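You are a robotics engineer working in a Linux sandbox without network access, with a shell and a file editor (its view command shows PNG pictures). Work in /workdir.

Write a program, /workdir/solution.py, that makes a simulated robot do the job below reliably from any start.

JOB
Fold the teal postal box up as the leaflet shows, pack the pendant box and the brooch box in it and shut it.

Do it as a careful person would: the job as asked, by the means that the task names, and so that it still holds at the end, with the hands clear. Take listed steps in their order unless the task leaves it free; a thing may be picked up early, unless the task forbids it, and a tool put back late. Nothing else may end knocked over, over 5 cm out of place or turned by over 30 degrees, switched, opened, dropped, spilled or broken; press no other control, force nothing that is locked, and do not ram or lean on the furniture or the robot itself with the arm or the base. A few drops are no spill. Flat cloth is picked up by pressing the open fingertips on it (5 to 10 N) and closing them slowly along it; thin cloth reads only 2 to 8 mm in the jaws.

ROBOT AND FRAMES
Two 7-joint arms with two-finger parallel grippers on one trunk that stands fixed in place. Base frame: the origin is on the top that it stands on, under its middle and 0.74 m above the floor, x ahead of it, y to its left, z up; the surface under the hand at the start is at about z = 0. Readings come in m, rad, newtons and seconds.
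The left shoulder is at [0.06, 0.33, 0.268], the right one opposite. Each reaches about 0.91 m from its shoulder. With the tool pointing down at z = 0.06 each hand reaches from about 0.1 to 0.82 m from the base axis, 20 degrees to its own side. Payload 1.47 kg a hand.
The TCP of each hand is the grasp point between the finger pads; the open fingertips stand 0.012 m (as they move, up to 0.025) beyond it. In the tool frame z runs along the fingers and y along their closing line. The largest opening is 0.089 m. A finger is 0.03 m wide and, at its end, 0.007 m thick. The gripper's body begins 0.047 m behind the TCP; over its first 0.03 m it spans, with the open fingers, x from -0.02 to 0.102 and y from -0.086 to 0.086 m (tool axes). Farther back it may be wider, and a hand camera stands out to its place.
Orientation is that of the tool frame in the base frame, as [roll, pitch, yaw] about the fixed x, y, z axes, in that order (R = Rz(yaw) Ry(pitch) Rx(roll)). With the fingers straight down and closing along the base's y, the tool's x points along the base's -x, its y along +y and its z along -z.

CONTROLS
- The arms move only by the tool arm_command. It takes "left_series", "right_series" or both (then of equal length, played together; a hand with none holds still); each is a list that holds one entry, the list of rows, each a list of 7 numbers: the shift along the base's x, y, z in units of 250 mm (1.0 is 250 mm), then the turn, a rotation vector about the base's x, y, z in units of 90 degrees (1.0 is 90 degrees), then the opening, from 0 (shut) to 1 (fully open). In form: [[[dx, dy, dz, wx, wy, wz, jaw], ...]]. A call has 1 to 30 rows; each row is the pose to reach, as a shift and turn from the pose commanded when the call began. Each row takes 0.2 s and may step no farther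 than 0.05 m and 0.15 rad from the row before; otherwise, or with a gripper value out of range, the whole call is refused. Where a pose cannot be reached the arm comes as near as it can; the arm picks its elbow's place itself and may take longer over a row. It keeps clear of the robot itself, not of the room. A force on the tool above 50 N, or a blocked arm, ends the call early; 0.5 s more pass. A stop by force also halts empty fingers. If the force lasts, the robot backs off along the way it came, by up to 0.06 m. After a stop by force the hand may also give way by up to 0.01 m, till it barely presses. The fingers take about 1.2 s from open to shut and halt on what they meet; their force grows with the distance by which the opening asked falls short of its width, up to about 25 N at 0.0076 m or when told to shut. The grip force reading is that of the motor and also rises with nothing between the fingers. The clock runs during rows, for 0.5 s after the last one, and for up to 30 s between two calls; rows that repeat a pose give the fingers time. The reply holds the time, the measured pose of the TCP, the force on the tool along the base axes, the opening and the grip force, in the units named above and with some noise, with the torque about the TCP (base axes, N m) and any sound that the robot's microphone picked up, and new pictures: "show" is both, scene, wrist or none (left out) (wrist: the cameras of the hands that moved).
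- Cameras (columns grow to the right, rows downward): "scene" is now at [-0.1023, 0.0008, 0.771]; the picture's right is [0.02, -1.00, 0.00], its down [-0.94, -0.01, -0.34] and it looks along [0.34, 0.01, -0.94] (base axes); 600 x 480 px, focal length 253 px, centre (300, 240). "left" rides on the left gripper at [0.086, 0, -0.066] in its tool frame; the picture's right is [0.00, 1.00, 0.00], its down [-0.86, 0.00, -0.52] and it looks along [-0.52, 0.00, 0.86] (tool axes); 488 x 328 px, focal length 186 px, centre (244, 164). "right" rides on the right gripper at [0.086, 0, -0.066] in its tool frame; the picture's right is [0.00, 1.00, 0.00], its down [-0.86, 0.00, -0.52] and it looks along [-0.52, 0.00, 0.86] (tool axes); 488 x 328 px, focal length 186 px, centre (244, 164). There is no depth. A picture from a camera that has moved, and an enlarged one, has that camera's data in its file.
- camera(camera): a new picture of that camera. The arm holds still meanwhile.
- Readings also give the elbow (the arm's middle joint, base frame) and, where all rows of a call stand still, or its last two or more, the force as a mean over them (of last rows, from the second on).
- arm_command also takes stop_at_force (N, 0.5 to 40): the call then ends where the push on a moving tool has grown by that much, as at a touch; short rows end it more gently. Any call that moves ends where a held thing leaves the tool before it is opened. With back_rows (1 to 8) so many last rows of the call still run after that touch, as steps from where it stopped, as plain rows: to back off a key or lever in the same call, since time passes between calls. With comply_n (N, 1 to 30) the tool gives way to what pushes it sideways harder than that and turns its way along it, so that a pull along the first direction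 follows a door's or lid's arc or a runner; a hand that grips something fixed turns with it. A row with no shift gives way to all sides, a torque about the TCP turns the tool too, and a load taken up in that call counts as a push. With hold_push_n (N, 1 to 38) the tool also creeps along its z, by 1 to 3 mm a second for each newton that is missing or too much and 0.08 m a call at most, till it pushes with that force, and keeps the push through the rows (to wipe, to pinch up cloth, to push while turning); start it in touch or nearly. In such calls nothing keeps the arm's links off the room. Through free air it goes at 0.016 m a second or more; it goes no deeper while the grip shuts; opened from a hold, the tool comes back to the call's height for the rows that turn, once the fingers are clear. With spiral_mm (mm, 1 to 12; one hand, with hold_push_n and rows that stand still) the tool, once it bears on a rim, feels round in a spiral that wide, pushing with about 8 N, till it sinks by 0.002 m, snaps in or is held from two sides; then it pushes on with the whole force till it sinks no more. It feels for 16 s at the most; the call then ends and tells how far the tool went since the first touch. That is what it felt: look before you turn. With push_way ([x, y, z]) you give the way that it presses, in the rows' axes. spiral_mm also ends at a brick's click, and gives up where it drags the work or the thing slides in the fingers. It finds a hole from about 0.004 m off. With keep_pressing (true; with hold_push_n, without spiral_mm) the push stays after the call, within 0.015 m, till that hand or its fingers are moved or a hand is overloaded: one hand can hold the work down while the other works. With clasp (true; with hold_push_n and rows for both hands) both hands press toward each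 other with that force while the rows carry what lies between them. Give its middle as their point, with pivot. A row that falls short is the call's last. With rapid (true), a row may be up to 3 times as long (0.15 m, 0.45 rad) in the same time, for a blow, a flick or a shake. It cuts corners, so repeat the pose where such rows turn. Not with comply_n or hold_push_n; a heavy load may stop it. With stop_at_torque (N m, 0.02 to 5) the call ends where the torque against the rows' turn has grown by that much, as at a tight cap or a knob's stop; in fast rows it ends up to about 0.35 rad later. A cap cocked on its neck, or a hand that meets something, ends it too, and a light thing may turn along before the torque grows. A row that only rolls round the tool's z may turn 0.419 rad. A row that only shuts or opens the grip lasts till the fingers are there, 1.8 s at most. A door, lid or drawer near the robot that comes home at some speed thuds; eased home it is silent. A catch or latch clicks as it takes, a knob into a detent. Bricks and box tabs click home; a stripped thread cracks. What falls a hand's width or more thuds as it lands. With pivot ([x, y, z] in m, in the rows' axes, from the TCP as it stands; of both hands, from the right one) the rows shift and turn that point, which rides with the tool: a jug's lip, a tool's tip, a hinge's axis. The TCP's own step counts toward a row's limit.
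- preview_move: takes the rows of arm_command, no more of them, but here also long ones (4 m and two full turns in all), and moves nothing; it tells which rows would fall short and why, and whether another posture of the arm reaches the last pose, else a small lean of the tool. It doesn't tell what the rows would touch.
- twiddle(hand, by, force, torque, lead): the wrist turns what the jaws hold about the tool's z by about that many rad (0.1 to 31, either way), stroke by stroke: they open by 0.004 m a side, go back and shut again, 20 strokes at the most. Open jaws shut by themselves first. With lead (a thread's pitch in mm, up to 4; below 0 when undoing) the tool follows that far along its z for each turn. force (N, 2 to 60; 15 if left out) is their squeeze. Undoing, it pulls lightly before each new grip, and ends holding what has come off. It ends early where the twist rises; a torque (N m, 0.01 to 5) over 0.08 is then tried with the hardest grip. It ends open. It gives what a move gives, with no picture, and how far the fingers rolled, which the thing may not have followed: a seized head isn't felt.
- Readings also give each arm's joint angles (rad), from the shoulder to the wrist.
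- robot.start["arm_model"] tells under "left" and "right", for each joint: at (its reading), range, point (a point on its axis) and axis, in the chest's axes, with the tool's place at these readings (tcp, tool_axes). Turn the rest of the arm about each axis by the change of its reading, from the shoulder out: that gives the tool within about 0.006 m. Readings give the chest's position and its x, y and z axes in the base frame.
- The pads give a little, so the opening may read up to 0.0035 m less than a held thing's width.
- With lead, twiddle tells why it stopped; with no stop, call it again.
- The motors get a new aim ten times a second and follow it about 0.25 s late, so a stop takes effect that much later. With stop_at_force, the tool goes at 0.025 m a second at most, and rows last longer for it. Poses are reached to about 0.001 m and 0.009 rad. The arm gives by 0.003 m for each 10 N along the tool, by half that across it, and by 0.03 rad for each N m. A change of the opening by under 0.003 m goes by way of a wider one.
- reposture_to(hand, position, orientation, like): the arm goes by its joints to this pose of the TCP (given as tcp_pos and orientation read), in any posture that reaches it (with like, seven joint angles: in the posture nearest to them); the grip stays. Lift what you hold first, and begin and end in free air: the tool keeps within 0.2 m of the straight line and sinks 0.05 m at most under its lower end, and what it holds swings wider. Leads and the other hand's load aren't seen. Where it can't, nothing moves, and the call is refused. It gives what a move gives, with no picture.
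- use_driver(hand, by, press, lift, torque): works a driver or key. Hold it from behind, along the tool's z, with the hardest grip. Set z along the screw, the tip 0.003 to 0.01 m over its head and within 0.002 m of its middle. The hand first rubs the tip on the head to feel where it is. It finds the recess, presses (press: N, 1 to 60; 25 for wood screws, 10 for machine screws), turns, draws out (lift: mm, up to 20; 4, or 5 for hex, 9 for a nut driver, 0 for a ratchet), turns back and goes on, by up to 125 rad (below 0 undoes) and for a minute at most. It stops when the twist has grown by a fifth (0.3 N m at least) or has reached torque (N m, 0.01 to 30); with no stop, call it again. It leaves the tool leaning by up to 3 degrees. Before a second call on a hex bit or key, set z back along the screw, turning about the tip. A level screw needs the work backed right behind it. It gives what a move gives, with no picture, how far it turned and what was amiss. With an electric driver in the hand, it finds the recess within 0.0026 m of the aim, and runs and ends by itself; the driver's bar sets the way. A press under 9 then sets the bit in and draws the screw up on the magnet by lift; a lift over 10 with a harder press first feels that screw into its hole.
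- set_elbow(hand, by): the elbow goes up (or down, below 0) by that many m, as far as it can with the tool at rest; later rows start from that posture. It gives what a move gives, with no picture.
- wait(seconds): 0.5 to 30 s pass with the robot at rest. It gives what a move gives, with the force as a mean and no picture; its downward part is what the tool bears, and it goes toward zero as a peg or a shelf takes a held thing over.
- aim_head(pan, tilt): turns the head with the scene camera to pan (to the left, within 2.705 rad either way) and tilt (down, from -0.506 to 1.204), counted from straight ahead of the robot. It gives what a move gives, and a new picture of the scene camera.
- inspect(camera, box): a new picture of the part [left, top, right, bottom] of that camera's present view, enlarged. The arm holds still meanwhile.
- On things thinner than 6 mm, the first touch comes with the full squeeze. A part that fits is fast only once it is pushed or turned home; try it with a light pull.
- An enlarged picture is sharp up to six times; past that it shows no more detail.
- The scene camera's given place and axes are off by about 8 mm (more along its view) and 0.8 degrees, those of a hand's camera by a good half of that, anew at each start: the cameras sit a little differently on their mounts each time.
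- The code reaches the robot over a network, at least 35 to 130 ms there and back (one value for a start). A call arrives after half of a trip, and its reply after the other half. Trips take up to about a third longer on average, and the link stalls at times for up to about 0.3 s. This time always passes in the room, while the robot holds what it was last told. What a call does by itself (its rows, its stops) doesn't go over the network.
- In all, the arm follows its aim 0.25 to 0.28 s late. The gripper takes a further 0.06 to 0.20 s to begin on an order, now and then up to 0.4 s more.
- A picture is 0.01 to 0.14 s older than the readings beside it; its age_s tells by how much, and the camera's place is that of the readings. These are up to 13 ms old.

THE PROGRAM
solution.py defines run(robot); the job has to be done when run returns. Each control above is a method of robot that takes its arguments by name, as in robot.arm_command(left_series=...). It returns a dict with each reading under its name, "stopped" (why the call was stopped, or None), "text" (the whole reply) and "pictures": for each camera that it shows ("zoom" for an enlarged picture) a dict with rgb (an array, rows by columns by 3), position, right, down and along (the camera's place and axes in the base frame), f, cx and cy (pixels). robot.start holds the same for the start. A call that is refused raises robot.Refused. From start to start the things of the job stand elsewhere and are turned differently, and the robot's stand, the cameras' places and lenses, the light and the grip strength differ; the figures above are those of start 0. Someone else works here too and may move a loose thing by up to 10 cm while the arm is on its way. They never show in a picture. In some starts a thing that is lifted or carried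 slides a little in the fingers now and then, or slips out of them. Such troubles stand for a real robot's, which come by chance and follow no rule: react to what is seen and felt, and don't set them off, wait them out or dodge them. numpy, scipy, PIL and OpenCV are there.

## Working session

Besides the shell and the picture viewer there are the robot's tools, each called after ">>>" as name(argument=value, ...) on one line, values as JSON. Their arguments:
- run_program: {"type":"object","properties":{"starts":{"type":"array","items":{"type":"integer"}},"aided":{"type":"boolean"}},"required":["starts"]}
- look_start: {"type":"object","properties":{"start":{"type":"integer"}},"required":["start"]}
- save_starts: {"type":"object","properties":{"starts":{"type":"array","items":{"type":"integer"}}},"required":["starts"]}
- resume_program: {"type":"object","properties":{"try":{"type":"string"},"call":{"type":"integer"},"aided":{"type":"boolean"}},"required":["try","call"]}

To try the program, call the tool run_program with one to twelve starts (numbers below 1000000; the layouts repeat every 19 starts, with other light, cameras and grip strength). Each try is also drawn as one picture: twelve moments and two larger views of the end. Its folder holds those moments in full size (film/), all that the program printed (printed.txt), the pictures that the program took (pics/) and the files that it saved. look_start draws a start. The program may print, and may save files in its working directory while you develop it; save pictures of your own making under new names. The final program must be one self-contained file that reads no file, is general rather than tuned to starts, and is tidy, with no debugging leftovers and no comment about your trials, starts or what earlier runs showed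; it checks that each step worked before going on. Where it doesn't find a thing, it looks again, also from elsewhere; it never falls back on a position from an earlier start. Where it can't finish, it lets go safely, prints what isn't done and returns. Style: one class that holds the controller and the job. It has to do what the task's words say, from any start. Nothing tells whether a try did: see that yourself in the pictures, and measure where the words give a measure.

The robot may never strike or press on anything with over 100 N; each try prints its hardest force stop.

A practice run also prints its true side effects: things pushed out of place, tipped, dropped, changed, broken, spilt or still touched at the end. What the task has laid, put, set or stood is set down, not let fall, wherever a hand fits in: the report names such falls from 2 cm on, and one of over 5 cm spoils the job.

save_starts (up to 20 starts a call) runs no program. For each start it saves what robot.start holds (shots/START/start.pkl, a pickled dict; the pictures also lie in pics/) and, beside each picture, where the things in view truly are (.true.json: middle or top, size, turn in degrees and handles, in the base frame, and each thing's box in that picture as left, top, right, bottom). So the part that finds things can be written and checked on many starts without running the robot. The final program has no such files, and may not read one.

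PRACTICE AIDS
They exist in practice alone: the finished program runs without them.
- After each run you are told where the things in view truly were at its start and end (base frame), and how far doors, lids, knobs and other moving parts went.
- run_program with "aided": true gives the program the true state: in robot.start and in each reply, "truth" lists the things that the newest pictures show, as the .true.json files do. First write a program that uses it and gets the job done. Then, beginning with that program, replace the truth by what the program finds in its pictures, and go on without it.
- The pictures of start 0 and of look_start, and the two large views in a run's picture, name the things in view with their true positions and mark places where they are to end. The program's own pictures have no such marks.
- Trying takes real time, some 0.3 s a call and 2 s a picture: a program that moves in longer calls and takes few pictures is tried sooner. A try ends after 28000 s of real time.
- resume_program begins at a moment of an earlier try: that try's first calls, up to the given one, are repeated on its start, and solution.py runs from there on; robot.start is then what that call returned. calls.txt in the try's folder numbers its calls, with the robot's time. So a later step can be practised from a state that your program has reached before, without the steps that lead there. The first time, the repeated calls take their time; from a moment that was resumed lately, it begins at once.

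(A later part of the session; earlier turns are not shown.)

```bash
cd /workdir; cat src/h_tasks.py
```

```text
    # Holding and touching

    def hover(self, shape=None):
        """A height at which the fingers clear the box."""
        return max(100, *(self.surface(BOX, folds={**(shape or {}), 'reared': reared})[:, 2].max()
                          + 30 for reared in (0, 1)))

    @staticmethod
    def holds_at(spots, aways):
        """Kinds of hold, leaning away or upright, each at all of some spots, the best first."""
        kinds = [(away + behind, away, lean, 44) for away in aways
                 for behind, lean in ((0, 24), (0, 12), (180, 18))]
        kinds += [(camera, 0, 0, 24) for camera in (0, 90, 180, 270)]
        return [[touching((*spot, CARD), UP, tool(*kind), opening) for spot in spots]
                for *kind, opening in kinds]

    def with_holds(self, works, shapes, holds):
        """Options that pair each path with holds that keep clear of it and of the box."""
        points = np.concatenate([self.surface(BOX, folds=shapes[i]) for i in (1, -1)])
        standing = as_balls(points[points[:, 2] > 14])
        height = max(self.hover(shapes[i]) for i in (0, -1))
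        holds = [[[raised(hold, height), hold] for hold in kind
                  if gap(self.hand_balls(hold), standing) > -3
                  and (self.hand_balls(hold)[4:] @ [0, 0, 1, -1]).min() > 8] for kind in holds]
        options = []
        for path, act in works:
            busy = np.array([self.hand_balls(point) for point in spaced(path, 40, 15)])
            for kind in holds:
                options += [Option(hold, path, act) for hold in kind
                            if gap(self.hand_balls(hold[1]), busy).min() > 3
                            and gap(self.hand_balls(hold[0]), busy[[0, -1]]).min() > SHYNESS + 3][:1]
        return options

    def hold(self, hand, path, against=None, force=28, steady=False):
        """Press the box down with one hand, braced against a push that is to come.

        A steady hold is kept by the robot's force control, so that it outlasts a stop.
        """
        self.go(hand, path[:1])
        self.go(hand, [lifted(path[-1], 8)], 14)
        depth = force / 7
        for _ in range(4):
            self.go(hand, [lifted(path[-1], -depth)], 4, rest=2)
            lack = force - self.force(hand)[2]
            if abs(lack) < 3:
                break
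            depth += np.clip(lack / max((force - lack) / depth, 2.5), -3, 6)
        pinned = self.measured(hand).tip
        if lack > 0.3 * force or abs(pinned[2] - path[-1].tip[2]) > 7:
            raise Setback(f'the {hand} hand does not hold the box down')
        if against is not None:
            brace = np.clip((self.force(hand) + 6 * against) * [1, 1, 0] / 1.3, -10, 10)
            self.go(hand, [path[-1]._replace(tip=path[-1].tip + brace - 1.2 * depth * UP)], 2, rest=2)
            self.note(BOX, self.pose + (self.measured(hand).tip - pinned) * [1, 1, 0])
        if steady:
            self.move(hand, [self.aim[hand]], rest=3, hold_push_n=force, keep_pressing=True,
                      push_way=[0, 0, -1])

    def bite(self, hand, edge, out, camera, force):
        """Press the sides of the fingers against an edge on the table, so as to lift it.

        Gives how far out the edge really is, and how far in and up the hand must aim from there.
        """
        def at(outside, height):
            return [touching(edge + outside * out + height * UP, out, tool(camera), 25)]

        self.go(hand, at(8, 60) + at(8, 8))
        self.go(hand, at(8, -0.5), 4, rest=2)
        idle, start = self.force(hand) @ out, self.tip(hand)
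        if self.measured(hand).tip[2] > 1.8:
            raise Setback('the fingers came down on the card')
        for outside in (-3, -6, -9):
            self.go(hand, at(outside, -0.5), 3, rest=2)
            if self.force(hand) @ out - idle > 3:
                break
        else:
            raise Setback('no edge was felt')
        shift, depth, height = 8 + (self.tip(hand) - start) @ out, force / 2.2, -1.5
        for _ in range(5):
            self.go(hand, at(shift - depth, height), 2, rest=3)
            lack, support = force + idle - self.force(hand) @ out, self.force(hand)[2]
            above = (self.tip(hand) - start)[2]
            if abs(lack) < 2 and above < 0.6 and support < 5:
                break
            depth += np.clip(lack / 2, -3, 3)
            height += -above - 0.5 if above > 0.4 else np.clip((support - 2) / 4, 0, 3)
        return shift, depth, height + 0.5

    def pinch(self, hand, width):
        self.set_jaws(hand, 0, rest=3)
        found = self.measured(hand).opening
        if not width - 5 < found < width + 3:
            raise Setback(f'the fingers closed to {found:.0f} mm, not to {width:.0f} mm')

    # Folding a panel up from the table

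    @staticmethod
    def arc(hinge, outward, length, camera, angle, depth=0, lift=0):
        """Where the fingers push a panel: on its edge till it stands, then on its face."""
        out = np.r_[ray(outward), 0]
        axes = tool(camera, outward, np.interp(angle, (60, 130), (0, 10)))
        if angle <= 90:
            short = length < 60
            far = (length * cos(angle) + 1.5 * sin(angle)
                   - depth * np.interp(angle, (20, 60) if short else (30, 70), (1, 0)))
            under = np.interp(angle, (0, 15, 40, 90), (0, 0.7, 5, 12) if short else (0, 0.7, 2, 5))
            lift *= np.interp(angle, (10, 25) if short and lift > 0 else (40, 70), (1, 0))
            return touching(hinge + far * out + (length * sin(angle) - under + lift) * UP, out, axes, 25)
        normal = out * sin(angle) - UP * cos(angle)
        return touching(hinge + (out * cos(angle) + UP * sin(angle)) * (length - 12)
                        + 1.5 * (normal + UP), normal, axes, 25)

    def fold_task(self, crease, outward, length, end, least, holds, shape, force=14, dwell=1,
                  offsets=(0,)):
        """Fold a crease so far that it keeps at least some angle when it has sprung back."""
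        reared = float(PANELS[crease].hinge[1] > 60)
        shapes = [shape] + [{**shape, 'reared': reared, crease: angle}
                            for angle in (*range(0, min(end, 110), 12), 0.6 * (end - 15))]
        options, out = [], np.r_[ray(outward), 0]
        for offset in offsets:
            aside = offset * ray(outward + 90)
            hinge = np.r_[PANELS[crease].hinge + aside, 0]
            works = []
            for camera in (outward, outward + 180):
                arc = partial(self.arc, hinge, outward, length, camera)
                path = [arc(0, -8), arc(45), arc(min(end, 90)), arc(end), arc(0.5 * end - 20, -12)]
                works.append(([raised(path[0], self.hover(shape)), *path,
                               raised(path[-1], self.hover(shapes[-1]))],
                              partial(self.fold, crease, hinge, outward, length, camera, end,
                                      force, dwell)))
            options += self.with_holds(works, shapes, [
                [hold._replace(tip=hold.tip + np.r_[aside, 0]) for hold in kind] for kind in holds])
        return Task(f'fold the {crease}', options, shapes, shape[crease] >= least)

    def fold(self, crease, hinge, outward, length, camera, end, force, dwell, hand, hold):
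        out, start = np.r_[ray(outward), 0], self.folds[crease]
        self.hold(OTHER[hand], hold, out)
        shift = depth = lift = 0
        low = length * sin(start) < 18
        if low:
            shift, depth, lift = self.bite(hand, hinge + length * cos(start) * out, out, camera,
                                           force if start < 8 else force / 2)
        arc = partial(self.arc, hinge + shift * out, outward, length, camera)
        if not low:
            entry = lifted(arc(start, -12), -8)
            self.go(hand, [raised(entry, self.hover()), entry, lifted(arc(start), -8)], 20)
        angles = [angle for angle in (*range(5, 50, 5), *range(50, end, 10), end)
                  if angle > min(start + 3, end - 1)]
        self.go(hand, [arc(angle, depth, lift) for angle in angles if angle <= 90],
                5 if length < 60 else 10, rest=1)
        if end > 90:
            self.go(hand, [arc(angle) for angle in angles if angle > 90], 10, rest=1)
        self.call('wait', seconds=dwell)
        loose = 0.5 * end - 20
        back = [arc(angle, 0, -5) for angle in np.arange(end - 12, loose, -12)] + [arc(loose, -12)]
        self.go(hand, [point._replace(opening=30) for point in back], 15)

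    def side_task(self, name, shape):
        s = SIDE[name]
        holds = self.holds_at([(-u * s, 0) for u in (20, 35, 50, 62)], [90 + 90 * s])
        return self.fold_task(f'{name} side', 90 - 90 * s, 44.5, 142, 72, holds, shape, dwell=8,
                              offsets=(0, 30, -30))

    def wing_task(self, name, shape):
        s = SIDE[name]
        holds = self.holds_at([(-u * s, 181) for u in (20, 35, 50, 60)], [90 + 90 * s])
        return self.fold_task(f'{name} wing', 90 - 90 * s, 36.5, 172, 84, holds, shape)

    def flap_task(self, shape):
        """The flap is left springy, for its rubbing on the inner wall keeps the lid shut."""
        holds = self.holds_at([(0, v) for v in (165, 150, 135, 124)], [270])
        return self.fold_task('flap', 90, 37, 100, 38, holds, shape)

    def back_wall_task(self, shape):
        """The back crease is the stiffest, so the body is reared up against the pinned wall."""
        holds = [[touching((0, 95, CARD), UP, tool(90, 90, 38), 20)]]
        return self.fold_task('back wall', 270, 129.5, 84, 25, holds, shape, force=9, dwell=8)

    # The ears

    def ear_path(self, s, t, camera, angle, outside=0):
        """Where the shut fingers push an ear, low down, so as not to bend the side out."""
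        axes = tool(camera)
        along = np.array([-s * sin(angle), t * cos(angle), 0])
        normal = np.array([s * cos(angle), t * sin(angle), 0])
        x, y = np.abs(normal @ axes[:, :2])
        thick = max(15 * x + 10.5 * y, 8 * x + 16.5 * y)
        return way([89 * s, 61 * t, 12] + 38 * along + (1.5 + outside + thick) * normal, axes, 8)

    def ear_task(self, name, which, least, shape):
        s, t, crease = SIDE[name], 1 if which == 'back' else -1, f'{name} {which} ear'
        end = 168 if which == 'back' else 142
        shapes = [shape] + [{**shape, crease: angle} for angle in (*range(0, 110, 12), 0.52 * end)]
        start, works = max(shape[crease] - 25, 0), []
        for camera in 90 - 90 * s + np.array([0, 90, -90, 180]):
            at = partial(self.ear_path, s, t, camera)
            entry = at(start, 22 if start < 20 else 3)
            path = [raised(entry, 100), entry, at(90), at(end), at(55), raised(at(55), 100)]
            works.append((path, partial(self.ear, at, entry, start, end)))
        spots = [(-35 * s, 0), (-55 * s, 0), (-55 * s, -30 * t), (0, -30 * t), (-50 * s, 150)]
        options = self.with_holds(works, shapes, self.holds_at(spots, [90 + 90 * s, 180 + 90 * t]))
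        return Task(f'fold the {crease}', options, shapes, shape[crease] >= least)

    def ear(self, at, entry, start, end, hand, hold):
        self.hold(OTHER[hand], hold, force=18)
        self.go(hand, [raised(entry, 100), entry], 30)
        self.go(hand, [at(angle) for angle in (*np.arange(start, end, 15), end)], 12, rest=3)
        self.go(hand, [at(angle) for angle in (*range(end - 20, 60, -20), 55)], 25)

    # The front wall

    @staticmethod
    def front_edge(wall, top):
        """The lower corner of the inner wall's free edge, with its two creases bent."""
        far, high = (45.2 * ray(wall) + 6.5 * ray(wall + top / 2) + 43 * ray(wall + top)
                     + 1.5 * ray(wall + top - 90))
        return np.array([0, -64 - far, 1.5 + high])

    def curl_task(self, shape):
        """Lift the front off the table and curl it, far enough for the fingers to take it."""
        shapes = [shape] + [{**shape, 'front wall': wall, 'wall top': top}
                            for wall in (0, 13, 26, 55, 40) for top in (0, 20, 65, 43)]
        out, works = np.array([0, -1, 0]), []
        for camera in (270, 90):
            over = [touching((0, v, z), out, tool(camera, 270, 20), 25) for v, z in
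                    ((-85, 66), (-50, 68), (-36, 62), (-50, 72), (-90, 72), (-150, 70))]
            start = touching((0, -166, 0), out, tool(camera), 25)
            arc = partial(self.arc, np.array([0, -64, 0]), 270, 48, camera)
            works.append(([raised(start, 100), start, *over[::2], arc(75), raised(arc(10, -35), 100)],
                          partial(self.curl, camera, over, arc)))
        options = self.with_holds(works, shapes, self.holds_at([(0, 38), (0, 48)], [90]))
        done = shape['front wall'] > 22 and shape['front wall'] + shape['wall top'] > 55
        return Task('curl the front wall', options, shapes, done)

    def curl(self, camera, over, arc, hand, hold):
        out = np.array([0, -1, 0])
        self.hold(OTHER[hand], hold, out)
        if self.folds['wall top'] < 30:
            edge = self.front_edge(self.folds['front wall'], self.folds['wall top'])
            if edge[2] < 18:
                path = []
                shift, depth, lift = self.bite(hand, edge * [1, 1, 0], out, camera,
                                               11 if edge[2] < 6 else 6)
            else:
                shift, depth, lift = 0, 0, -8
                path = [touching(edge + far * out + lift * UP, out, tool(camera), 25)
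                        for far in (12, -5)]
                self.go(hand, [raised(path[0], 100), path[0]])
            for angle in (3, 6, 9, 12, 16, 20, 25, 30):
                point = self.front_edge(angle, 2 * angle)
                if point[1] > edge[1] + 6 or edge[2] < 6:
                    point += ((shift - depth * np.interp(angle, (10, 25), (1, 0.6))) * out
                              + (lift - max(angle - 10, 0) / 2) * UP)
                    path.append(touching(point, out, tool(camera, 270, max(angle - 12, 0) * 0.8), 25))
            self.go(hand, path, 3)
            self.go(hand, over[:3], 6)
            self.go(hand, over[3:], 15)
        # The wall's top creases more readily than its foot, so the foot is folded once more.
        self.go(hand, [raised(arc(0, -54), 70), arc(0, -54, 4), arc(0, -15, 4)], 20)
        self.go(hand, [arc(angle, 3) for angle in range(5, 80, 7)], 5, rest=3)
        self.go(hand, [arc(angle)._replace(opening=30) for angle in (60, 45)]
                + [arc(20, -35)._replace(opening=30)], 15)

    def lock_task(self, shape):
        """Stand the front wall up, roll the inner wall over the ears and seat its tabs."""
        curl = self.curl_task(shape)
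        if not curl.done:
            return curl
        locked = {**shape, 'front wall': 90, 'wall top': 85, 'inner wall': 95,
                  **{f'{name} {part}': 90 for name in SIDE for part in ('side', 'front ear')}}
        shapes = [shape] + [{**shape, 'front wall': wall, 'wall top': top, 'inner wall': inner}
                            for wall in (30, 50, 70) for top, inner in ((45, 0), (45, 25), (50, 50))]
        works = []
        for camera in (0, 180):
            path = [way((0, -64 - far, z), tool(camera, 270, lean), opening,
                        (0, cos(camera) * opening / 2)) for far, z, lean, opening in (
                (122, 100, 40, 42), (120, 14, 40, 42), (100, 14, 40, 42), (85, 23, 40, 42),
                (60, 36, 40, 42), (12, 36, 40, 42), (3.5, 36, 40, 42), (3.5, 30, 38, 42),
                (3.5, 24, 35, 42), (2.5, 26, 26, 42), (2, 26, 18, 38), (2, 25, 9, 34),
                (2, 24, 0, 30), (2, 18, 0, 30), (2, 12, 0, 26), (2, 6, 0, 26))]
            works.append(([*path[:2], path[6], path[-1], raised(path[-1], 100)],
                          partial(self.lock, path)))
        options = self.with_holds(works, shapes + [locked], self.holds_at([(0, 38), (0, 48)], [90]))
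        done = shape['front wall'] > 80 and shape['wall top'] + shape['inner wall'] > 165
        return Task('lock the front wall', options, shapes + [locked], done)

    def lock(self, path, hand, hold):
        def upright(v, z, opening):
            return way((0, v, z), path[-1].axes, opening)

        self.hold(OTHER[hand], hold, steady=True)
        self.find(BOX, self.views(), anywhere=False)
        self.go(hand, path[:2], 30)
        self.go(hand, path[2:], 10, 5)
        self.rise(OTHER[hand], 60)
        self.go(hand, [upright(-57, 6, 18), upright(-60, 7, 0)], 2, rest=3)
        self.pinch(hand, 9.5)
        self.go(hand, [upright(-60.5, 7, 30)], rest=1)
        self.go(hand, [upright(-60.5, 56, 30), upright(-53, 56, 4)], rest=2)
        self.go(hand, [upright(-53, 43, 4)], 3, rest=2)

    # Setting the body down, and shutting the lid

    def lower_task(self, shape):
        """Rock the reared body back onto its floor, by one of its sides."""
        top, options = shape['back wall'], []
        for ahead, s, camera in itertools.product((0.5, 0, 1), (1, -1), (90, 270)):
            path = [way(turn((-angle, 0, 0)) @ (87 * s, -74, 22) + (0, 64, 1.5),
                        tool(camera, 90, angle - ahead * top), 36) for angle in np.linspace(top, 0, 6)]
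            entry, leave = (point._replace(tip=point.tip - 50 * point.axes[:, 2])
                            for point in (path[0], path[-1]))
            path = [raised(entry, self.hover(shape)), entry, *path, leave, lifted(leave, 60)]
            options.append(Option(None, path, partial(self.lower, path)))
        shapes = [{**shape, 'reared': reared} for reared in (shape['reared'], 0.5, 0)]
        return Task('set the body down', options, shapes, not shape['reared'])

    def lower(self, path, hand, _):
        self.go(hand, path[:3], 20)
        self.pinch(hand, CARD)
        self.go(hand, [point._replace(opening=0) for point in path[3:-2]], 6, 3, holding=True)
        self.set_jaws(hand, 36)
        self.go(hand, path[-2:], 20)

    @staticmethod
    def lid_path(u, camera, wall, lid):
        """The stretches of the way that shuts the lid, with the open fingers astride it.

        The rear finger pushes the lid over; the front one bends the flap and guides it in.
        """
        def on_lid(wall, slope, far):
            return (64, 1.5) + 45.3 * ray(wall) + far * ray(slope) + 1.5 * ray(slope - 90)

        def finger(point, lean, opening=88, which=1):
            return way((u, *point), tool(camera, 90, lean), opening,
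                       (0, -which * cos(camera) * opening / 2))

        def pushing(slope, wall=None):
            slopes = (60, 70, 80, 90, 100, 110, 120, 130, 140, 148)
            usual, far, lean = (np.interp(slope, slopes, values) for values in (
                (60, 68, 76, 82, 86, 88, 90, 90, 90, 90), (101, 98, 92, 84, 76, 70, 68, 68, 68, 68),
                (28, 28, 28, 28, 27, 26, 24, 21, 17, 14)))
            wall = min(usual, slope) if wall is None else wall
            if slope <= 62:
                return finger(on_lid(wall, slope, 119.2) - 18 * ray(62), 28)
            return finger(on_lid(wall, slope, far), lean)

        def bending(wall, slope, flap):
            rear = on_lid(wall, slope, 68)
            front = (on_lid(wall, slope, 117.7) - 1.5 * ray(slope - 90) + 29 * ray(slope + flap)
                     + 1.5 * ray(slope + flap - 90))
            run, climb = rear - front
            return finger(rear, -np.degrees(np.arctan2(climb, run)), np.hypot(run, climb))

        start = pushing(wall + lid, wall)
        start = start._replace(tip=start.tip + 10 * np.r_[0, ray(-28)])
        entry = start._replace(tip=start.tip - 65 * start.axes[:, 2])
        over = [pushing(slope) for slope in (*range(20, 150, 10), 148) if slope > wall + lid + 3]
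        bend = [bending(*angles) for angles in
                ((89, 148, 47), (89, 148, 60), (89, 148, 72), (88, 149, 85), (87, 152, 97))]
        guide = [finger((v, z), lean, 56, -1) for v, z, lean in (
            (-47, 63, -11), (-47, 54, -15), (-48, 52, -10), (-50, 52, -5), (-56, 52, -2),
            (-64, 56, 8), (-90, 58, 12))]
        return [lifted(entry, 30), entry, start], over, bend, guide

    def shut_task(self, shape):
        options = []
        for s in (1, -1):
            hold = way((-25 * s, -70, 44), tool(270, 270, 32), 50)
            for camera in (90 - 90 * s,):
                stretches = self.lid_path(48 * s, camera, shape['back wall'], shape['lid'])
                path = [*stretches[0], *stretches[1][::3], *stretches[3][1::5],
                        stretches[3][-1]._replace(tip=np.array([110 * s, -50, 110]))]
                options.append(Option([raised(hold, 130), hold], path,
                                      partial(self.shut, stretches, path[-1])))
        shapes = [shape] + [{**shape, 'back wall': wall, 'lid': lid}
                            for wall in (35, 50, 65, 80) for lid in (0, 20, 40, 60)]
        shapes += [{**shape, 'back wall': 88, 'lid': lid, 'flap': flap}
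                   for lid, flap in ((60, 50), (75, 75), (85, 60), (92, 88))]
        done = shape['back wall'] + shape['lid'] > 174 and shape['flap'] > 70
        return Task('shut the lid', options, shapes, done)

    def shut(self, stretches, away, hand, hold):
        entry, over, bend, guide = stretches
        self.hold(OTHER[hand], hold, force=22, steady=True)
        self.go(hand, entry, 20, rest=2)
        self.go(hand, over, 8)
        self.go(hand, bend, 3, 2, rest=2)
        self.go(hand, guide, 2.5, 2, rest=2)
        self.call('wait', seconds=15)
        self.go(hand, [lifted(guide[-1], 15)], 4)
        self.go(hand, [away])
```

```bash
cd /workdir; cat src/i_job.py; cat ed.py vr.py mkexp.py locks.py dev.py
```

```text
    # Looking

    def views(self, cameras=('scene', *HANDS)):
        return [self.see(camera) for camera in cameras]

    def head_view(self, pan):
        return self.see('scene', self.call('aim_head', pan=pan, tilt=1.2)['pictures']['scene'])

    def look(self, thing=BOX, shapes=(), **cameras):
        """Bring a thing's pose up to date, if need be by searching from elsewhere.

        Gives how far it is from where it was thought to be; no end far if the arms had to move.
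        """
        thought = self.poses[thing]
        if self.find(thing, self.views(**cameras), shapes):
            return np.inf if thought is None else pose_distance(thought, self.poses[thing])
        for skip in range(0, 10, 2):
            self.rest(skip)
            views = [self.head_view(pan) for pan in ((0.6, -0.6, 0.0) if skip else (0.0,))]
            if self.find(thing, views + self.views(HANDS), shapes):
                return np.inf
        raise Setback(f'the {thing} is not to be seen')

    def survey(self):
        """Find the table, the walls, the leaflet and the things; gives the views taken."""
        pictures = [self.robot.start['pictures']['scene'],
                    self.call('aim_head', pan=0.0, tilt=1.2)['pictures']['scene']]
        for _ in range(2):
            views = [self.see('scene', picture) for picture in pictures]
            self.find_table(views)
        self.find(BOX, views)
        self.find_leaflet(views)
        if self.leaflet is None:
            views += [self.head_view(pan) for pan in (2.2, 1.0, -2.2, -1.0, 0.0)]
            self.find_leaflet(views)
        for item in ITEMS:
            self.find(item, views)
        self.rest()
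        if self.pose is None:
            self.look()
        return views

    def calibrate(self, overview):
        """Learn how the cameras sit on their mounts, from views of the blank from all sides."""
        for _ in range(3):
            views = [self.see('scene')]
            for hand, (side, height) in itertools.product(HANDS, ((0, 80), (120, 240), (240, 140))):
                paths = [[way((u, v, height), tool(side + aside), OPEN)]
                         for u, v in ((0, 50), (0, 130), (0, -30), (80, 50), (-80, 50))
                         for aside in (0, 35, -35)]
                task = Task('view', [Option(None, path, None) for path in paths], [self.folds], False)
                plan = self.rate(task, self.pose[None], 30, [hand])[1][0]
                if plan and self.approach(plan.postures, plan.balls):
                    views.append(self.see(hand))
            self.rest()
            views = [self.masked(view, BOX) for view in (*views, self.see('scene'))]
            fit = self.refine(BOX, views, self.pose, cameras=list(self.mounts),
                              reaches=(24, 12, 8, 5, 3, 2))
            self.dev('calibrated', fit)
            if fit.quality > 0.7:
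                self.note(BOX, fit.pose)
                self.find_table([*overview, views[-1]])
                self.find_leaflet([*overview, views[-1]])
                return
            self.mounts = {camera: np.zeros(6) for camera in self.mounts}
            self.look()
        raise Setback('the cameras do not agree on where the blank is')

    # Moving the small boxes

    @staticmethod
    def item_grips(item, lean, lengthwise, off_middle):
        """Ways to take a small box, with the width that each one grips."""
        width = ITEMS[item][lengthwise]
        return [(way((*(off_middle - lean / 5) * ray(camera + behind), 4 + 15 * sin(lean)),
                     tool(camera, camera + behind, lean), min(width + 24, OPEN)), width)
                for camera in np.array([90, 270]) - 90 * lengthwise
                for behind in ((0, 180) if lean else (0,))]

    @staticmethod
    def errand(grip, poses, heights, base):
        """The way from above a small box, through its poses, to above where it is set down."""
        return [lifted(placed(grip, pose), height) for pose, height in zip(
            (poses[0], poses[0], *poses, poses[-1], poses[-1]), (95, 0, *heights, base, 95))]

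    def errands(self, item, kinds, spots, bearings, costs, base):
        """Plans, the best first, to take a small box to one of some spots."""
        start, ignore = self.poses[item], [item, *self.contents()]
        things = np.concatenate([self.surface(thing, pose)[::2] for thing, pose in self.poses.items()
                                 if thing != item and pose is not None])
        shares = np.linspace(0, 1, 20)[:, None, None]
        for kind, style in itertools.product(kinds, STYLES):
            found = []
            for hand, (grip, width) in itertools.product(HANDS, self.item_grips(item, *kind)):
                pick = [placed(point, start[None]) for point in (lifted(grip, 95), grip)]
                if self.track(hand, pick, style, ignore)[2].min() < 5:
                    continue
                changes = wrap(bearings - np.degrees(np.arctan2(*pick[0].axes[0, 1::-1, 0])))
                changes = [change for change in (*changes, *changes - 360 * np.sign(changes))
                           if abs(change) < (100 if len(bearings) > 2 else 290)]
                cases = np.array(list(itertools.product(range(len(spots)), changes,
                                                        (0, 90, -90, 180, -180))))
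                which = cases[:, 0].astype(int)
                shift = np.c_[spots[which] - start[:2], cases[:, 1]]
                aside = shift[:, [1, 0, 2]] * [1, -1, 0] * cases[:, 2:]
                poses = start + shares * shift + np.sin(np.pi * shares) * aside / (
                    np.linalg.norm(shift[:, :2], axis=1, keepdims=True) + 1)
                heights = np.zeros(poses.shape[:2])
                for level in (160, 100, 50, 46, 20, 5):
                    higher = cKDTree(np.r_[things[things[:, 2] > level, :2], [(1e4, 0)]])
                    heights[higher.query(poses[..., :2])[0] > 85] = level + 5
                first, balls, room = self.track(hand, self.errand(grip, poses, heights, base),
                                                style, ignore)
                swept = np.array([self.box_room(self.rim(item), some, [item]) for some in poses])
                room = np.minimum(room.min(1), swept.min(0) + np.maximum(8 - swept[0], 0))
                score = (costs[which] + np.linalg.norm(np.diff(poses, axis=0), axis=2).sum(0)
                         + 3 * heights.mean(0) - 25 * np.minimum(room, 20) + 1e6 * (room < 5))
                i = score.argmin()
                if room[i] >= 5:
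                    found.append(Errand(score[i], hand, first[i], balls[i], grip, width,
                                        poses[:, i], heights[:, i]))
            yield from sorted(found, key=lambda errand: errand.score)[:2]

    def transfer(self, item, kinds, spots, bearings, costs, base=0):
        """Take a small box to one of some spots, low over the table; whether a hand can."""
        for _ in range(5):
            for errand in self.errands(item, kinds, spots, bearings, costs, base):
                if self.approach({errand.hand: errand.posture}, errand.balls):
                    break
            else:
                return False
            hand, poses = errand.hand, errand.poses
            self.set_jaws(hand, errand.grip.opening)
            if self.look(item, cameras=[hand]) < 15:
                break
        else:
            raise Setback(f'the {item} does not stay in its place')
        poses = poses + np.linspace(pose_change(poses[0], self.poses[item]), 0, len(poses))
        path = self.errand(errand.grip, poses, errand.heights, base)
        shut = [point._replace(opening=0) for point in path]
        try:
            self.move(hand, [path[0], lifted(path[1], 25)])
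            self.move(hand, path[1:2], 5, rest=1, stop_at_force=15)
            self.pinch(hand, errand.width)
            self.move(hand, shut[2:-2], 25, 6, holding=True)
            self.note(item, poses[-1])
            self.pinch(hand, errand.width)
            self.move(hand, [lifted(shut[-2], 8)], 15, holding=True)
            self.move(hand, shut[-2:-1], 3, rest=2, holding=True)
            self.set_jaws(hand, errand.width + 6)
        finally:
            self.rise(hand, 100)
            self.set_jaws(hand, OPEN)
            self.look(item, cameras=[hand])
        return True

    def free_spots(self, item):
        """Spots with room for a small box, and which of them each hand reaches with ease."""
        poses = np.array(list(itertools.product(range(100, 760, 50), range(-700, 750, 50), [0.0])))
        ring = np.array([(*65 * ray(angle), 5) for angle in range(0, 360, 45)])
        box = cKDTree(self.surface(BOX, self.pose)[:, :2])
        poses = poses[(self.box_room(ring, poses, [item]) > 10) & (box.query(poses[:, :2])[0] > 90)]
        reached = [sum(self.track(hand, [placed(way((0, 0, 4), tool(camera), 76), poses)],
                                  STYLES[0], [item])[2][:, 0] > 20
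                       for camera in (0, 90, 180, 270)) > 1 for hand in HANDS]
        return poses[:, :2], np.array(reached)

    def deliver(self, item, *goal):
        """Transfer a small box; where no one hand can, by way of a spot that both reach."""
        if self.transfer(item, *goal):
            return
        spots, reached = self.free_spots(item)
        spots = spots[reached.all(0) & (np.linalg.norm(spots - self.poses[item][:2], axis=1) > 40)]
        if not (len(spots) and self.transfer(item, GRIPS, spots, BEARINGS, np.abs(spots[:, 1]))
                and self.transfer(item, *goal)):
            raise Setback(f'no hand can take the {item} where it is to go')

    def clear_away(self, item):
        """Set a small box aside, out of the space that the folding needs."""
        def remoteness(spots):
            return np.linalg.norm(spots[..., None, :2] - [self.pose[:2], (260, 0)], axis=-1).min(-1)

        self.look(item, cameras=['scene'])
        spots, reached = self.free_spots(item)
        enough = min(380, remoteness(spots[reached.any(0)]).max() - 60)
        if remoteness(self.poses[item]) < enough:
            costs = 5 * np.maximum(480 - remoteness(spots), 0)
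            order = np.argsort(costs + np.linalg.norm(spots - self.poses[item][:2], axis=1))
            best = np.concatenate([order[(mine & (remoteness(spots) > enough + 10))[order]][:15]
                                   for mine in reached])
            self.deliver(item, GRIPS, spots[best], BEARINGS, costs[best])

    def clear_table(self):
        """Set the small boxes aside, with a few tries; the job may also do without."""
        for item in ITEMS:
            for _ in range(4 * (item not in self.contents())):
                try:
                    self.clear_away(item)
                    break
                except Setback as setback:
                    print(f'  setback: {setback}')

    def pack_task(self, item, u, shape):
        paths = [[way((u, 0, z), tool(camera), 60) for z in (self.hover(shape), 7)]
                 for camera in (0, 180)]
        options = [Option(None, path, partial(self.pack, item, u)) for path in paths]
        return Task(f'pack the {item}', options, [shape], item in self.contents())

    def pack(self, item, u, *_):
        upright = GRIPS[:1 if item == 'pendant box' else 2]
        self.deliver(item, upright, place(np.array([(u, 0, 0)]), self.pose)[:, :2],
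                     self.pose[2] + np.array([0, 180]), np.zeros(1), CARD)

    # Moving the postal box

    def shift(self, stages):
        """Slide the box to a place where the hands can do the next tasks."""
        self.bad_places.append(self.pose)
        view = self.see('scene')
        for item in set(ITEMS) - set(self.contents()):
            self.check_on(item, view)
        poses, grips, graph = self.carry_map()
        count, flat = len(poses), grips[0][1].tip[2] <= CARD
        here = pose_distance(poses, self.pose).argmin()
        target = self.best_place(stages, poses, dijkstra(graph, False, here)[:count])
        if target is None:
            self.forget_setbacks()
            self.clear_table()
            raise Setback('there is no place where the next step can be done')
        print('   shift from', self.pose.round(), 'to', poses[target].round())
        costs, onward = dijkstra(graph, False, target, return_predecessors=True)
        idle = 0
        while pose_distance(self.pose, poses[target]) > (12 if flat else 7) and idle < 3:
            before = self.pose
            detours = np.tile(pose_distance(poses, self.pose), len(grips))
            scores = np.where(detours < 45, 3 * detours + costs[count:], np.inf)
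            for node in count + np.argsort(scores)[:min(np.isfinite(scores).sum(), 60)]:
                (hand, grip), leg = grips[node // count - 1], []
                while node >= count:
                    leg.append(poses[node % count])
                    node = onward[node]
                if self.carry(hand, grip, np.array(leg[len(leg) > 1:]), flat):
                    break
            else:
                raise Setback('the box cannot be carried on from here')
            if flat and self.next_task(stages[0], 7):
                return
            idle += 0.2 + (pose_distance(before, self.pose) < 10)

    def carry(self, hand, grip, leg, flat):
        """Slide the box through poses, as far as one grip allows; whether it allows any."""
        distance = pose_distance(self.pose, leg)
        if distance[-1] < 5:
            return False
        if flat:
            # Pressed card slips under the fingers, so it is drawn in short pulls that overshoot.
            leg = leg[:max(np.cumprod(distance < 130).sum(), 1)]
            more = pose_change(self.pose, leg[-1]) * min(0.7, 25 / (distance[len(leg) - 1] + 1))
            leg = np.r_[leg, leg[-1:] + more]
        ends = [placed(point, self.pose[None]) for point in (raised(grip, self.hover()), grip)]
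        first, balls, room = self.track(hand, ends + [placed(grip, pose[None]) for pose in leg],
                                        STYLES[0], self.contents())
        exits = self.track(hand, [placed(raised(grip, self.hover()), leg)], STYLES[0],
                           self.contents())[2]
        if room[0, :3].min() < 4:
            return False
        leg = leg[:max(np.cumprod((room[0, 2:] > 4) & (exits[:, 0] > 4)).sum(), 1)]
        if not self.approach({hand: first[0]}, balls[0, :len(leg) + 2]):
            return False
        if self.look() > 12:
            return True
        try:
            self.go(hand, [raised(grip, self.hover()), lifted(grip, 8 if flat else 45)])
            self.go(hand, [lifted(grip, -2 if flat else 1)], 5 if flat else 12)
            if flat:
                self.move(hand, [self.aim[hand]], rest=3, hold_push_n=12)
                self.move(hand, [placed(grip, pose) for pose in leg], 12, 4, hold_push_n=12)
            else:
                self.pinch(hand, CARD)
                shut = lifted(grip, 1)._replace(opening=0)
                self.move(hand, [placed(shut, pose) for pose in leg], 16, 5, rest=1, holding=True)
                self.set_jaws(hand, grip.opening)
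            self.note(BOX, self.pose + pose_change(self.pose, leg[-1]) * (0.6 if flat else 1))
        finally:
            self.rise(hand, self.hover())
            self.look()
        return True

    # The job

    def stages(self):
        """The leaflet's steps and the packing, in order; within a stage the order is free."""
        return [
            [partial(self.side_task, name) for name in SIDE],
            [partial(self.ear_task, name, which, 62) for name in SIDE for which in ('front', 'back')],
            [self.curl_task],
            [self.lock_task],
            [partial(self.ear_task, name, 'back', 84) for name in SIDE],
            [self.back_wall_task],
            [partial(self.wing_task, name) for name in SIDE] + [self.flap_task],
            [self.lower_task],
            [partial(self.pack_task, 'pendant box', -30), partial(self.pack_task, 'brooch box', 44)],
            [self.shut_task]]

    def perform(self, task, plan):
        print(f'{task.name} with the {plan.hand} hand')
        if not self.approach(plan.postures, plan.balls):
            self.barred[plan.hand].append(plan.postures[plan.hand])
            raise Setback('the arms find no way past each other')
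        if self.look() > 12:
            return
        try:
            plan.option.act(plan.hand, plan.option.hold)
        finally:
            self.rise(plan.hand, plan.option.path[-1].tip[2])
            if plan.option.hold:
                self.rise(OTHER[plan.hand], plan.option.hold[0].tip[2])
            self.look(BOX, task.shapes)

    def forget_setbacks(self):
        self.barred, self.bad_places = {hand: [] for hand in HANDS}, []

    def open_tasks(self, stage):
        return [task for task in (build(dict(self.folds)) for build in stage) if not task.done]

    def next_task(self, stage, least=5):
        """An open task that can be done where the box stands, with its plan."""
        for task in self.open_tasks(stage):
            (room,), (plan,) = self.rate(task, self.pose[None], 20)
            if room > least:
                return task, plan
        return None

    def work_through(self, stages):
        """Do the first stage's tasks, each till it is seen to be done."""
        tries = Counter()
        self.forget_setbacks()
        for _ in range(10 + 3 * len(stages[0])):
            if not self.open_tasks(stages[0]):
                return
            try:
                if found := self.next_task(stages[0]):
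                    task, plan = found
                    tries[task.name] += 1
                    if tries[task.name] % 3 == 0:
                        self.barred[plan.hand].append(plan.postures[plan.hand])
                    self.perform(task, plan)
                else:
                    self.shift(stages)
            except Setback as setback:
                print(f'  setback: {setback}')
        if tasks := self.open_tasks(stages[0]):
            raise Setback('could not ' + ' and '.join(task.name for task in tasks))

    def run(self):
        stages = self.stages()
        try:
            self.calibrate(self.survey())
            self.clear_table()
            while stages:
                self.work_through(stages)
                stages.pop(0)
            print('The postal box is folded, packed and shut.')
        except Setback as setback:
            print(f'Not done: {setback}.')
        self.rest()


def run(robot):
    BoxFolder(robot).run()
"edit helpers"
def sub(f,a,b,n=1):
    s=open(f).read(); assert s.count(a)>=1,(f,a)
    if n: assert s.count(a)==n,(f,a,s.count(a))
    open(f,'w').write(s.replace(a,b))
def cut(f,a,b,new):
    s=open(f).read(); i=s.index(a); j=s.index(b,i) if b else len(s); open(f,'w').write(s[:i]+new+s[j:])
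A,B,C,D,E,F,G,H,I,Z=[f'/workdir/src/{n}.py' for n in 'a_head b_class c_arms d_shape e_vision f_motion g_plan h_tasks i_job z_dev'.split()]
"vision replay: vr.py RUN [counts]"
from dev import *; import cv2,os,copy
S=load(); BOX=S['BOX']
SH={'left side':'ls','right side':'rs','left front ear':'lfe','right front ear':'rfe','left back ear':'lbe','right back ear':'rbe','front wall':'fw','wall top':'wt','inner wall':'iw','back wall':'bw','lid':'lid','left wing':'lw','right wing':'rw','flap':'fl'}
def cases(run):
    d=glob.glob(f'/workdir/runs/{run}*')[0]; L=open(d+'/calls.txt').read().split('\n')
    P=sorted(glob.glob(d+'/pics/*.png'),key=lambda p:int(p.split('/')[-1].split('_')[0]))[3:]
    M=dict(zip([int(l.split()[0]) for l in L if 'camera' in l or 'aim_head' in l],P))
    g=S['BoxFolder'](Fake(int(d.split('start')[1])%19))
    for keep,thing,cams,shapes in states(os.path.basename(d)):
        c=keep['count']
        def views(keep=keep,cams=cams,c=c):
            restore(g,S,keep); V=[]
            for k,cam in zip(range(c-len(cams)+1,c+1),cams):
                j=json.load(open(M[k][:-3]+'json')); j['rgb']=cv2.imread(M[k])[...,::-1].copy(); assert M[k].endswith(cam+'.png'); V.append((g.see(cam,j),j['rgb']))
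            return V
        yield g,keep,thing,shapes,views
def draw(g,view,rgb,pose,shape,z=2,box=None):
    im=cv2.resize(rgb,None,fx=z,fy=z,interpolation=cv2.INTER_CUBIC); _,_,px,_=g.outline(view,g.frames(BOX,pose,shape))
    for p in px: cv2.circle(im,tuple(((p+.5)*z).astype(int)),1,(255,0,0),-1)
    if box and len(px):
        c=(np.median(px,0)*z).astype(int); x,y=np.clip(c-box//2,0,np.array(im.shape[1::-1])-box); im=im[y:y+box,x:x+box]
    return im
if __name__=='__main__':
    want=[int(a) for a in sys.argv[2:]]; ims=[]
    for g,keep,thing,shapes,views in cases(sys.argv[1]):
        if thing!=BOX or not shapes or want and keep['count'] not in want: continue
        V=views(); ok=g.find(BOX,[v for v,_ in V],shapes,anywhere=False); T=keep['truth']
        bad=[f"{SH[k]}={a:.0f}({T[k]['now']:.0f})" for k,a in g.folds.items() if k in SH and k in T and abs(a-T[k]['now'])>(12 if k in('wall top','inner wall') else 7)]
        if bad or not ok or want: print(sys.argv[1],keep['count'],ok,*bad)
        if want: ims+=[draw(g,v,rgb,g.pose,g.folds,2,420) for v,rgb in V]
    if ims: sheet(ims,3)
"mkexp.py RUN COUNT EXPFILE: solution.py = src + state at COUNT + experiment(g)"
from dev import *; import base64,zlib
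run,count,exp=sys.argv[1],int(sys.argv[2]),sys.argv[3]
keep=[k for k,*_ in states(run) if k['count']<=count][-1]; keep.pop('truth'); keep.pop('reading'); print('state of call',keep['count'])
src=''.join(open(f).read() for f in sorted(glob.glob('/workdir/src/*.py')))
open('/workdir/solution.py','w').write(src+f'''
import base64,zlib
def angles(g,cams=('scene',)):
    T={{t['name'].replace('teal postal box','').strip().replace('lid ','') or BOX:t for c in cams for t in g.robot.camera(camera=c).get('truth') or []}}
    return T
def run(robot):
    class R:
        start=dict(robot.start,**pickle.loads({pickle.dumps({k:Fake(int(run.split('start')[1])%19).start[k] for k in ('arm_model','chest position')})!r}))
        def __getattr__(s,k): return getattr(robot,k)
    g=BoxFolder(R()); keep=pickle.loads(zlib.decompress({zlib.compress(pickle.dumps(keep))!r}))
    g.__dict__.update(keep); g.aim={{h:Way(*w) for h,w in keep['aim'].items()}}
    experiment(g)
'''+open(exp).read())
from dev import *; import re,os
K=['left side','right side','left front ear','right front ear','front wall','wall top','inner wall']
for run in sys.argv[1:]:
  for d in sorted(glob.glob(f'/workdir/runs/{run}*')):
    if not os.path.exists(d+'/states.pkl'): continue
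    L=open(d+'/log.txt').read().split('\n'); ST=states(os.path.basename(d)); n=0
    def tr(c):
        T={}
        for k,*_ in ST:
            if k['count']<=c: T.update({a:t['now'] for a,t in (k['truth'] or {}).items() if a in K})
        return ' '.join(f'{T.get(a,np.nan):3.0f}' for a in K)
    for i,l in enumerate(L):
        if l.startswith('lock') or l.startswith('curl'):
            seg=[]
            for m in L[i+1:]:
                if m and not m.startswith(' '): break
                seg.append(m)
            c=[int(x) for x in re.findall(r'\[(\d+)\] postal','\n'.join(seg))]; t='\n'.join(seg); n+=1
            if c and n<5: print(os.path.basename(d),l[:4],tr(c[0]),'' if l[0]=='c' else 'OK' if 'click' in t else '50N' if 'limit' in t else re.findall('closed to \d+',t))
"offline helpers"
import glob,pickle,json,sys,time
import numpy as np
np.set_printoptions(precision=1,suppress=True,linewidth=200)
def load(extra=''):
    fs=sorted(glob.glob('/workdir/src/[a-y]*.py')); g={'__name__':'sol'}
    src=''.join(open(f).read() for f in fs); open('/tmp/sol.py','w').write(src)
    exec(compile(src,'/tmp/sol.py','exec'),g); g['BoxFolder'].dev=lambda *a:None; return g
class Fake:
    class Refused(Exception): pass
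    def __init__(s,n): s.start=pickle.load(open(f'/workdir/shots/{n}/start.pkl','rb'))
def truth(n,cam='scene'):
    T=json.load(open(f'/workdir/shots/{n}/pics/000_{cam}.true.json')); T=T if isinstance(T,list) else T.get('things',T)
    return {t['name']:t for t in T}
IDS=[i for i in range(19) if i!=15]
def sheet(ims,cols,out='/workdir/pics/a.png'):
    import cv2
    h=max(i.shape[0] for i in ims); w=max(i.shape[1] for i in ims); M=np.zeros((h*((len(ims)+cols-1)//cols),w*cols,3),np.uint8)
    for k,i in enumerate(ims): M[k//cols*h:k//cols*h+i.shape[0],k%cols*w:k%cols*w+i.shape[1]]=i if i.ndim==3 else i[...,None]
    cv2.imwrite(out,M[...,::-1])
def states(run):
    f=open(glob.glob(f'/workdir/runs/{run}*')[0]+'/states.pkl','rb'); L=[]
    try:
        while 1: L.append(pickle.load(f))
    except EOFError: return L
def restore(g,S,keep):
    import copy; keep=copy.deepcopy(keep); g.__dict__.update(keep); g.aim={h:S['Way'](*w) for h,w in keep['aim'].items()}
def pair(a,b):
    D=np.linalg.norm(a[:,None,:3]-b[None,:,:3],axis=-1)-a[:,None,3]-b[None,:,3]; i,j=np.unravel_index(D.argmin(),D.shape); return int(D.min()),int(i),int(j)
```

```bash
cd /workdir; export OMP_NUM_THREADS=1; ls runs | tail -25; python vr.py 067_start7 303; grep -n -A6 "^curl" runs/067_start7/log.txt | head -40; grep -n -A8 "^curl" runs/067_start9/log.txt | head -60
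```

```text
056_start18
057_start18
058_start18
059_start0
059_start3
060_start0
061_start0
062_start18
063_start18
064_start1
064_start2
064_start3
064_start4
064_start5
064_start6
065_start18
066_start18
067_start2
067_start4
067_start6
067_start7
067_start8
067_start9
068_start6
069_start18
067_start7 303 True wt=9(49)
50:curl the front wall with the left hand
51-   [280] postal  q0.79 163,118,89 err 0.5 -0.2 -0.3
52-   [303] postal  q0.69 165,117,88 err 0.4 -1.1 0.5 fw=35(33) wt=9(49)
53:curl the front wall with the left hand
54-   [308] postal  q0.71 165,116,88 err 0.1 -1.1 0.3 wt=6(49)
55-   [326] postal  q0.77 167,115,88 err 0.2 -0.7 0.1 wt=51(49)
56-lock the front wall with the left hand
57-   [331] postal  q0.77 167,115,88 err 0.5 -0.8 0.2
58-   [341] postal  q0.80 166,116,88 err 0.4 -0.5 0.2
59-   ! 349 heard: click, click
44:curl the front wall with the left hand
45-   [269] postal  q0.82 338,50,192 err 0.5 -0.3 -0.4
46-   STOP 284 stopped in row 9 (left hand): the force on the tool passed its limit a [-0.2, 0.9, 1.6] [-0.5, -1.3, 5.0]
47-   [290] postal  q0.80 338,46,192 err 0.3 0.0 -0.6
48-  setback: the left hand was stopped: stopped in row 9 (left hand): the force on the tool passed its limit at 50 N (the readings are from after the stop); the commanded pose is now the measured one
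49:curl the front wall with the left hand
50-   [295] postal  q0.84 338,46,192 err 0.3 0.0 -0.7
51-   [321] postal  q0.69 340,49,193 err -0.1 0.3 -0.5 fw=45 wt=28(20) ls=75(73)
52-lock the front wall with the left hand
53-   [327] postal  q0.70 341,49,192 err -0.6 -0.1 -0.5
54-   [336] postal  q0.68 341,50,192 err -0.3 -0.3 -0.5
55-   STOP 342 stopped in row 4 (left hand): the held thing left the tool; the comman [0.4, 0.2, 3.8] [0.1, 0.0, 0.6]
56-   [348] postal  q0.69 355,26,193 err 0.6 0.1 0.1 fw=73(58) iw=-8(3) lfe=88(85) rfe=84
57-  setback: the fingers closed to 35 mm, not to 10 mm
```

View /workdir/pics/a.png

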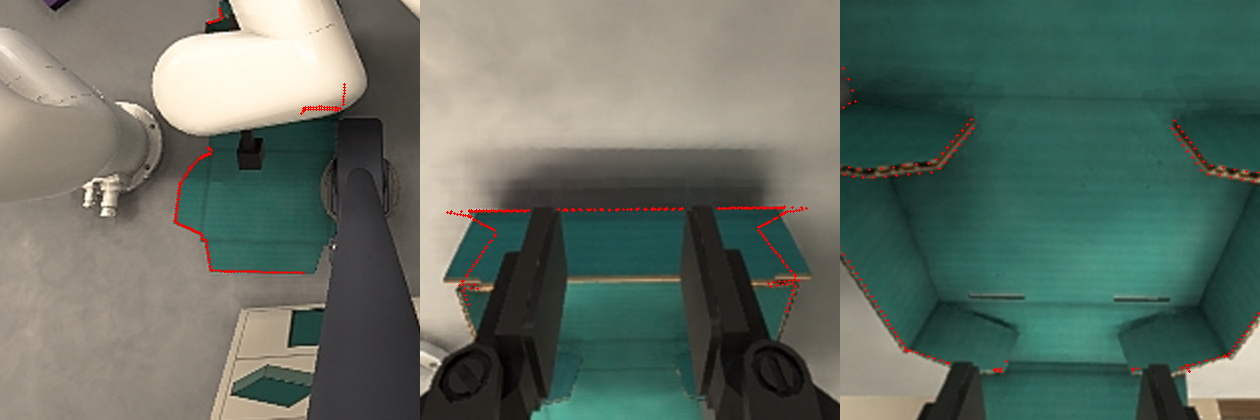

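```bash
cd /workdir; awk '$1>=270 && $1<=322' runs/067_start9/trace.txt; sed -n 270,290p runs/067_start9/calls.txt | cut -c1-150; echo; awk '$1>=281 && $1<=304' runs/067_start7/trace.txt
```

```text
270 r [  0.5  24.1 108.4] w44 [-0.3  0.7 -0.4] [0.  0.2 0. ]
271 r [ 0.2 24.7 16.7] w44 [-0.3  0.5  0.1] [0.2 0.1 0.1]
272 r [ 0.4 25.   8.9] w44 [-1.   0.1 -0.2] [1.6 0.7 8.8]
273 r [-0.6 24.7  8.5] w46 [-0.7  0.7  0.1] [ 6.   4.  21.8]
274 r [-1.  24.6  8.3] w47 [-0.1 -0.1 -0.2] [ 7.4  5.  28.7]
275 r [-0.2 24.6  8.3] w46 [0.3 0.1 0.4] [ 3.9  5.2 30.3]
276 l [  -1. -182.    8.] w24 [ 0.4 -0.1  0. ] [ 3.5  5.2 30.4]
277 l [  -0.8 -181.     0.3] w24 [0.7 0.3 0.4] [ 3.1  4.9 30.2]
278 l [   1.1 -173.8    0.5] w24 [ -2.5 -10.5   0.6] [ 3.1  5.6 30.1]
279 l [   1.  -173.8    0.5] w24 [ -0.2 -12.5   4.8] [ 3.6  5.2 30. ]
280 l [  -0.1 -128.    56.9] w24 [-0.4 -0.1  0. ] [ 2.8  5.5 30.4]
281 l [   0.1 -119.7   58.6] w24 [-0.2 -0.4  1.1] [ 3.   5.4 30.5]
282 l [  0.5 -49.8  56.3] w24 [ 0.3 -0.2  0. ] [ 3.4  5.4 30.5]
283 l [   1.7 -162.9   64.9] w24 [-0.2 -0.1  0.3] [ 4.3  4.9 30.6]
284 l [   3.6 -169.8    0.8] w25 [ 0.  -0.9  1.6] [0.8 1.2 5. ]
286 l [   3.9 -169.8   98.9] w31 [-0.3 -0.3  0.1] [0.5 1.9 4.8]
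287 r [ -0.   28.  105.4] w49 [0.3 0.1 0.4] [-0.5  0.6 -0.1]
296 r [ -0.1  24.2 108.7] w44 [-0.3 -0.   0.2] [ 0.2 -1.2 -0.1]
297 r [-1.5 22.9 15.8] w44 [ 1.2 -0.5  0.7] [ 0.7  1.  -0.3]
298 r [-1.4 22.8  8.5] w44 [ 0.2 -0.   0.7] [ 0.9 -0.1  9.9]
299 r [-1.2 22.8  8.1] w46 [-0.7  0.1 -1. ] [ 2.7 -0.2 16.9]
300 r [-1.7 22.8  7.5] w47 [-1.  -0.2 -0.2] [ 6.   2.4 29.9]
301 r [-1.  22.4  7.4] w48 [ 0.3 -0.7 -0.1] [ 5.4  8.1 36.8]
302 l [   1.5 -182.3    5.6] w25 [-0.  -0.6 -0.1] [ 5.6  8.1 36. ]
303 l [   0.8 -181.4    0.3] w25 [ 2.  -1.8  6.2] [ 5.1  7.6 35.4]
304 l [  -0.8 -173.3    0.7] w25 [ -1.8 -12.1   8. ] [ 4.2  6.5 34.9]
305 l [  -0.7 -173.2    0.7] w25 [ -3.9 -16.8   9.7] [ 5.1  8.3 35. ]
306 l [  -0.8 -173.2    0.8] w25 [-4.5 -9.5  3.2] [ 5.4  7.  34.7]
307 l [  -0.7 -173.1    0.8] w25 [ -2.8 -15.9   6.8] [ 4.6  7.6 36. ]
308 l [  -0.8 -173.1    0.7] w25 [ -0.6 -12.1   8.6] [ 5.   7.  34.7]
309 l [  -0.8 -173.2    0.7] w24 [ -1.9 -10.4   3.1] [ 3.6  6.8 34.7]
310 l [  -0.4 -128.    58.6] w24 [-0.1 -4.2  0.8] [ 3.9  7.7 35. ]
311 l [  -0.1 -119.3   61. ] w24 [-0.7 -2.9  1.3] [ 4.1  8.  34.3]
312 l [  0.2 -52.   57.3] w24 [ 1.3 -3.6  2.5] [ 4.2  7.7 35.2]
313 l [   0.8 -165.3   65.5] w24 [ 0.6 -0.2 -0.4] [ 4.9  7.7 34.9]
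314 l [  -2.  -140.6    4.5] w24 [ 0.3  0.6 -0.3] [ 4.4  6.9 33.8]
315 l [ -1.3 -93.5  34.8] w24 [ 0.6 -2.4  0.3] [ 3.3  4.9 33.7]
316 l [   0.3 -159.    15.2] w29 [ 0.4 -0.4  0.6] [ 3.5  7.  33.6]
317 l [  -2.2 -159.2  100.2] w35 [ 0.3 -0.3  0.4] [ 3.   5.8 34.1]
318 r [  5.2  22.7 107.7] w50 [-0.3 -0.   0.8] [-0.6  0.7 -0.1]
270 523.7 s arm_command
271 525.7 s arm_command
272 527.4 s arm_command
273 529.4 s arm_command
274 530.6 s arm_command
275 532.5 s arm_command
276 534.0 s arm_command
277 535.6 s arm_command
278 537.5 s arm_command
279 539.0 s arm_command
280 545.6 s arm_command
281 546.9 s arm_command
282 550.1 s arm_command
283 552.8 s arm_command
284 555.4 s arm_command
285 556.6 s wait
286 558.7 s arm_command
287 561.3 s arm_command
288 561.5 s camera
289 561.8 s camera
290 562.0 s camera

281 r [ -0.   24.3 108.2] w44 [-0.6 -0.2 -0.5] [-0.2 -0.   0.1]
282 r [ 0.2 24.3 17.2] w44 [ 0.8 -0.2  0. ] [-0.8 -0.7 -0.1]
283 r [ 1.1 24.5  8.7] w44 [0.  0.  0.3] [-1.1 -0.1  8.5]
284 r [ 2.2 24.2  8.4] w46 [0.6 0.2 0.4] [-4.9 -0.3 22.7]
285 r [ 2.4 24.3  8.4] w46 [-0.1  0.4  0.7] [-7.  -0.6 25. ]
286 r [ 2.6 24.2  8.2] w47 [-0.2 -0.8  0.1] [-6.8 -0.4 26.9]
287 r [ 1.3 24.2  8.2] w48 [-1.6 -0.5 -0.5] [-3.8  4.3 29.8]
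288 l [  -0.1 -181.4    8.1] w25 [ 0.  -0.1  0.4] [-5.   3.4 29.7]
289 l [   0.  -181.7    0.4] w25 [0.2 0.3 1.7] [-3.9  3.5 30.3]
290 l [   0.  -173.2    0.4] w25 [ 0.7 -5.2  0.5] [-4.4  3.8 28.8]
291 l [   0.1 -173.1    0.5] w25 [ 3.3 -9.2  1.1] [-5.2  3.5 29.3]
292 l [  -0.4 -127.8   56.6] w25 [ 0.5 -3.7  1.2] [-3.7  3.4 29.9]
293 l [  -0.5 -119.    57.6] w25 [-0.6 -2.2  0.1] [-3.7  3.8 30.3]
294 l [ -0.7 -50.5  58.6] w25 [ 1.7 -3.4  3.2] [-4.7  4.1 30. ]
295 l [   0.3 -164.1   65. ] w25 [-0.1  0.1  0.5] [-3.5  3.8 30. ]
296 l [  -1.1 -140.1    3. ] w25 [ 0.2 -0.3  0.8] [-5.1  3.3 30. ]
297 l [ -1.5 -94.6  38.1] w24 [-0.  -4.2  3.3] [-4.   4.3 30.1]
298 l [   0.4 -159.9   15. ] w31 [ 0.4 -0.1  0. ] [-4.6  4.5 29.2]
299 l [   0.5 -159.4  101.3] w37 [ 0.1  0.4 -0.1] [-3.2  4.2 29.4]
300 r [ -3.4  18.7 108.5] w50 [ 0.6 -0.1 -0.3] [-0.6 -1.1 -0.7]
```

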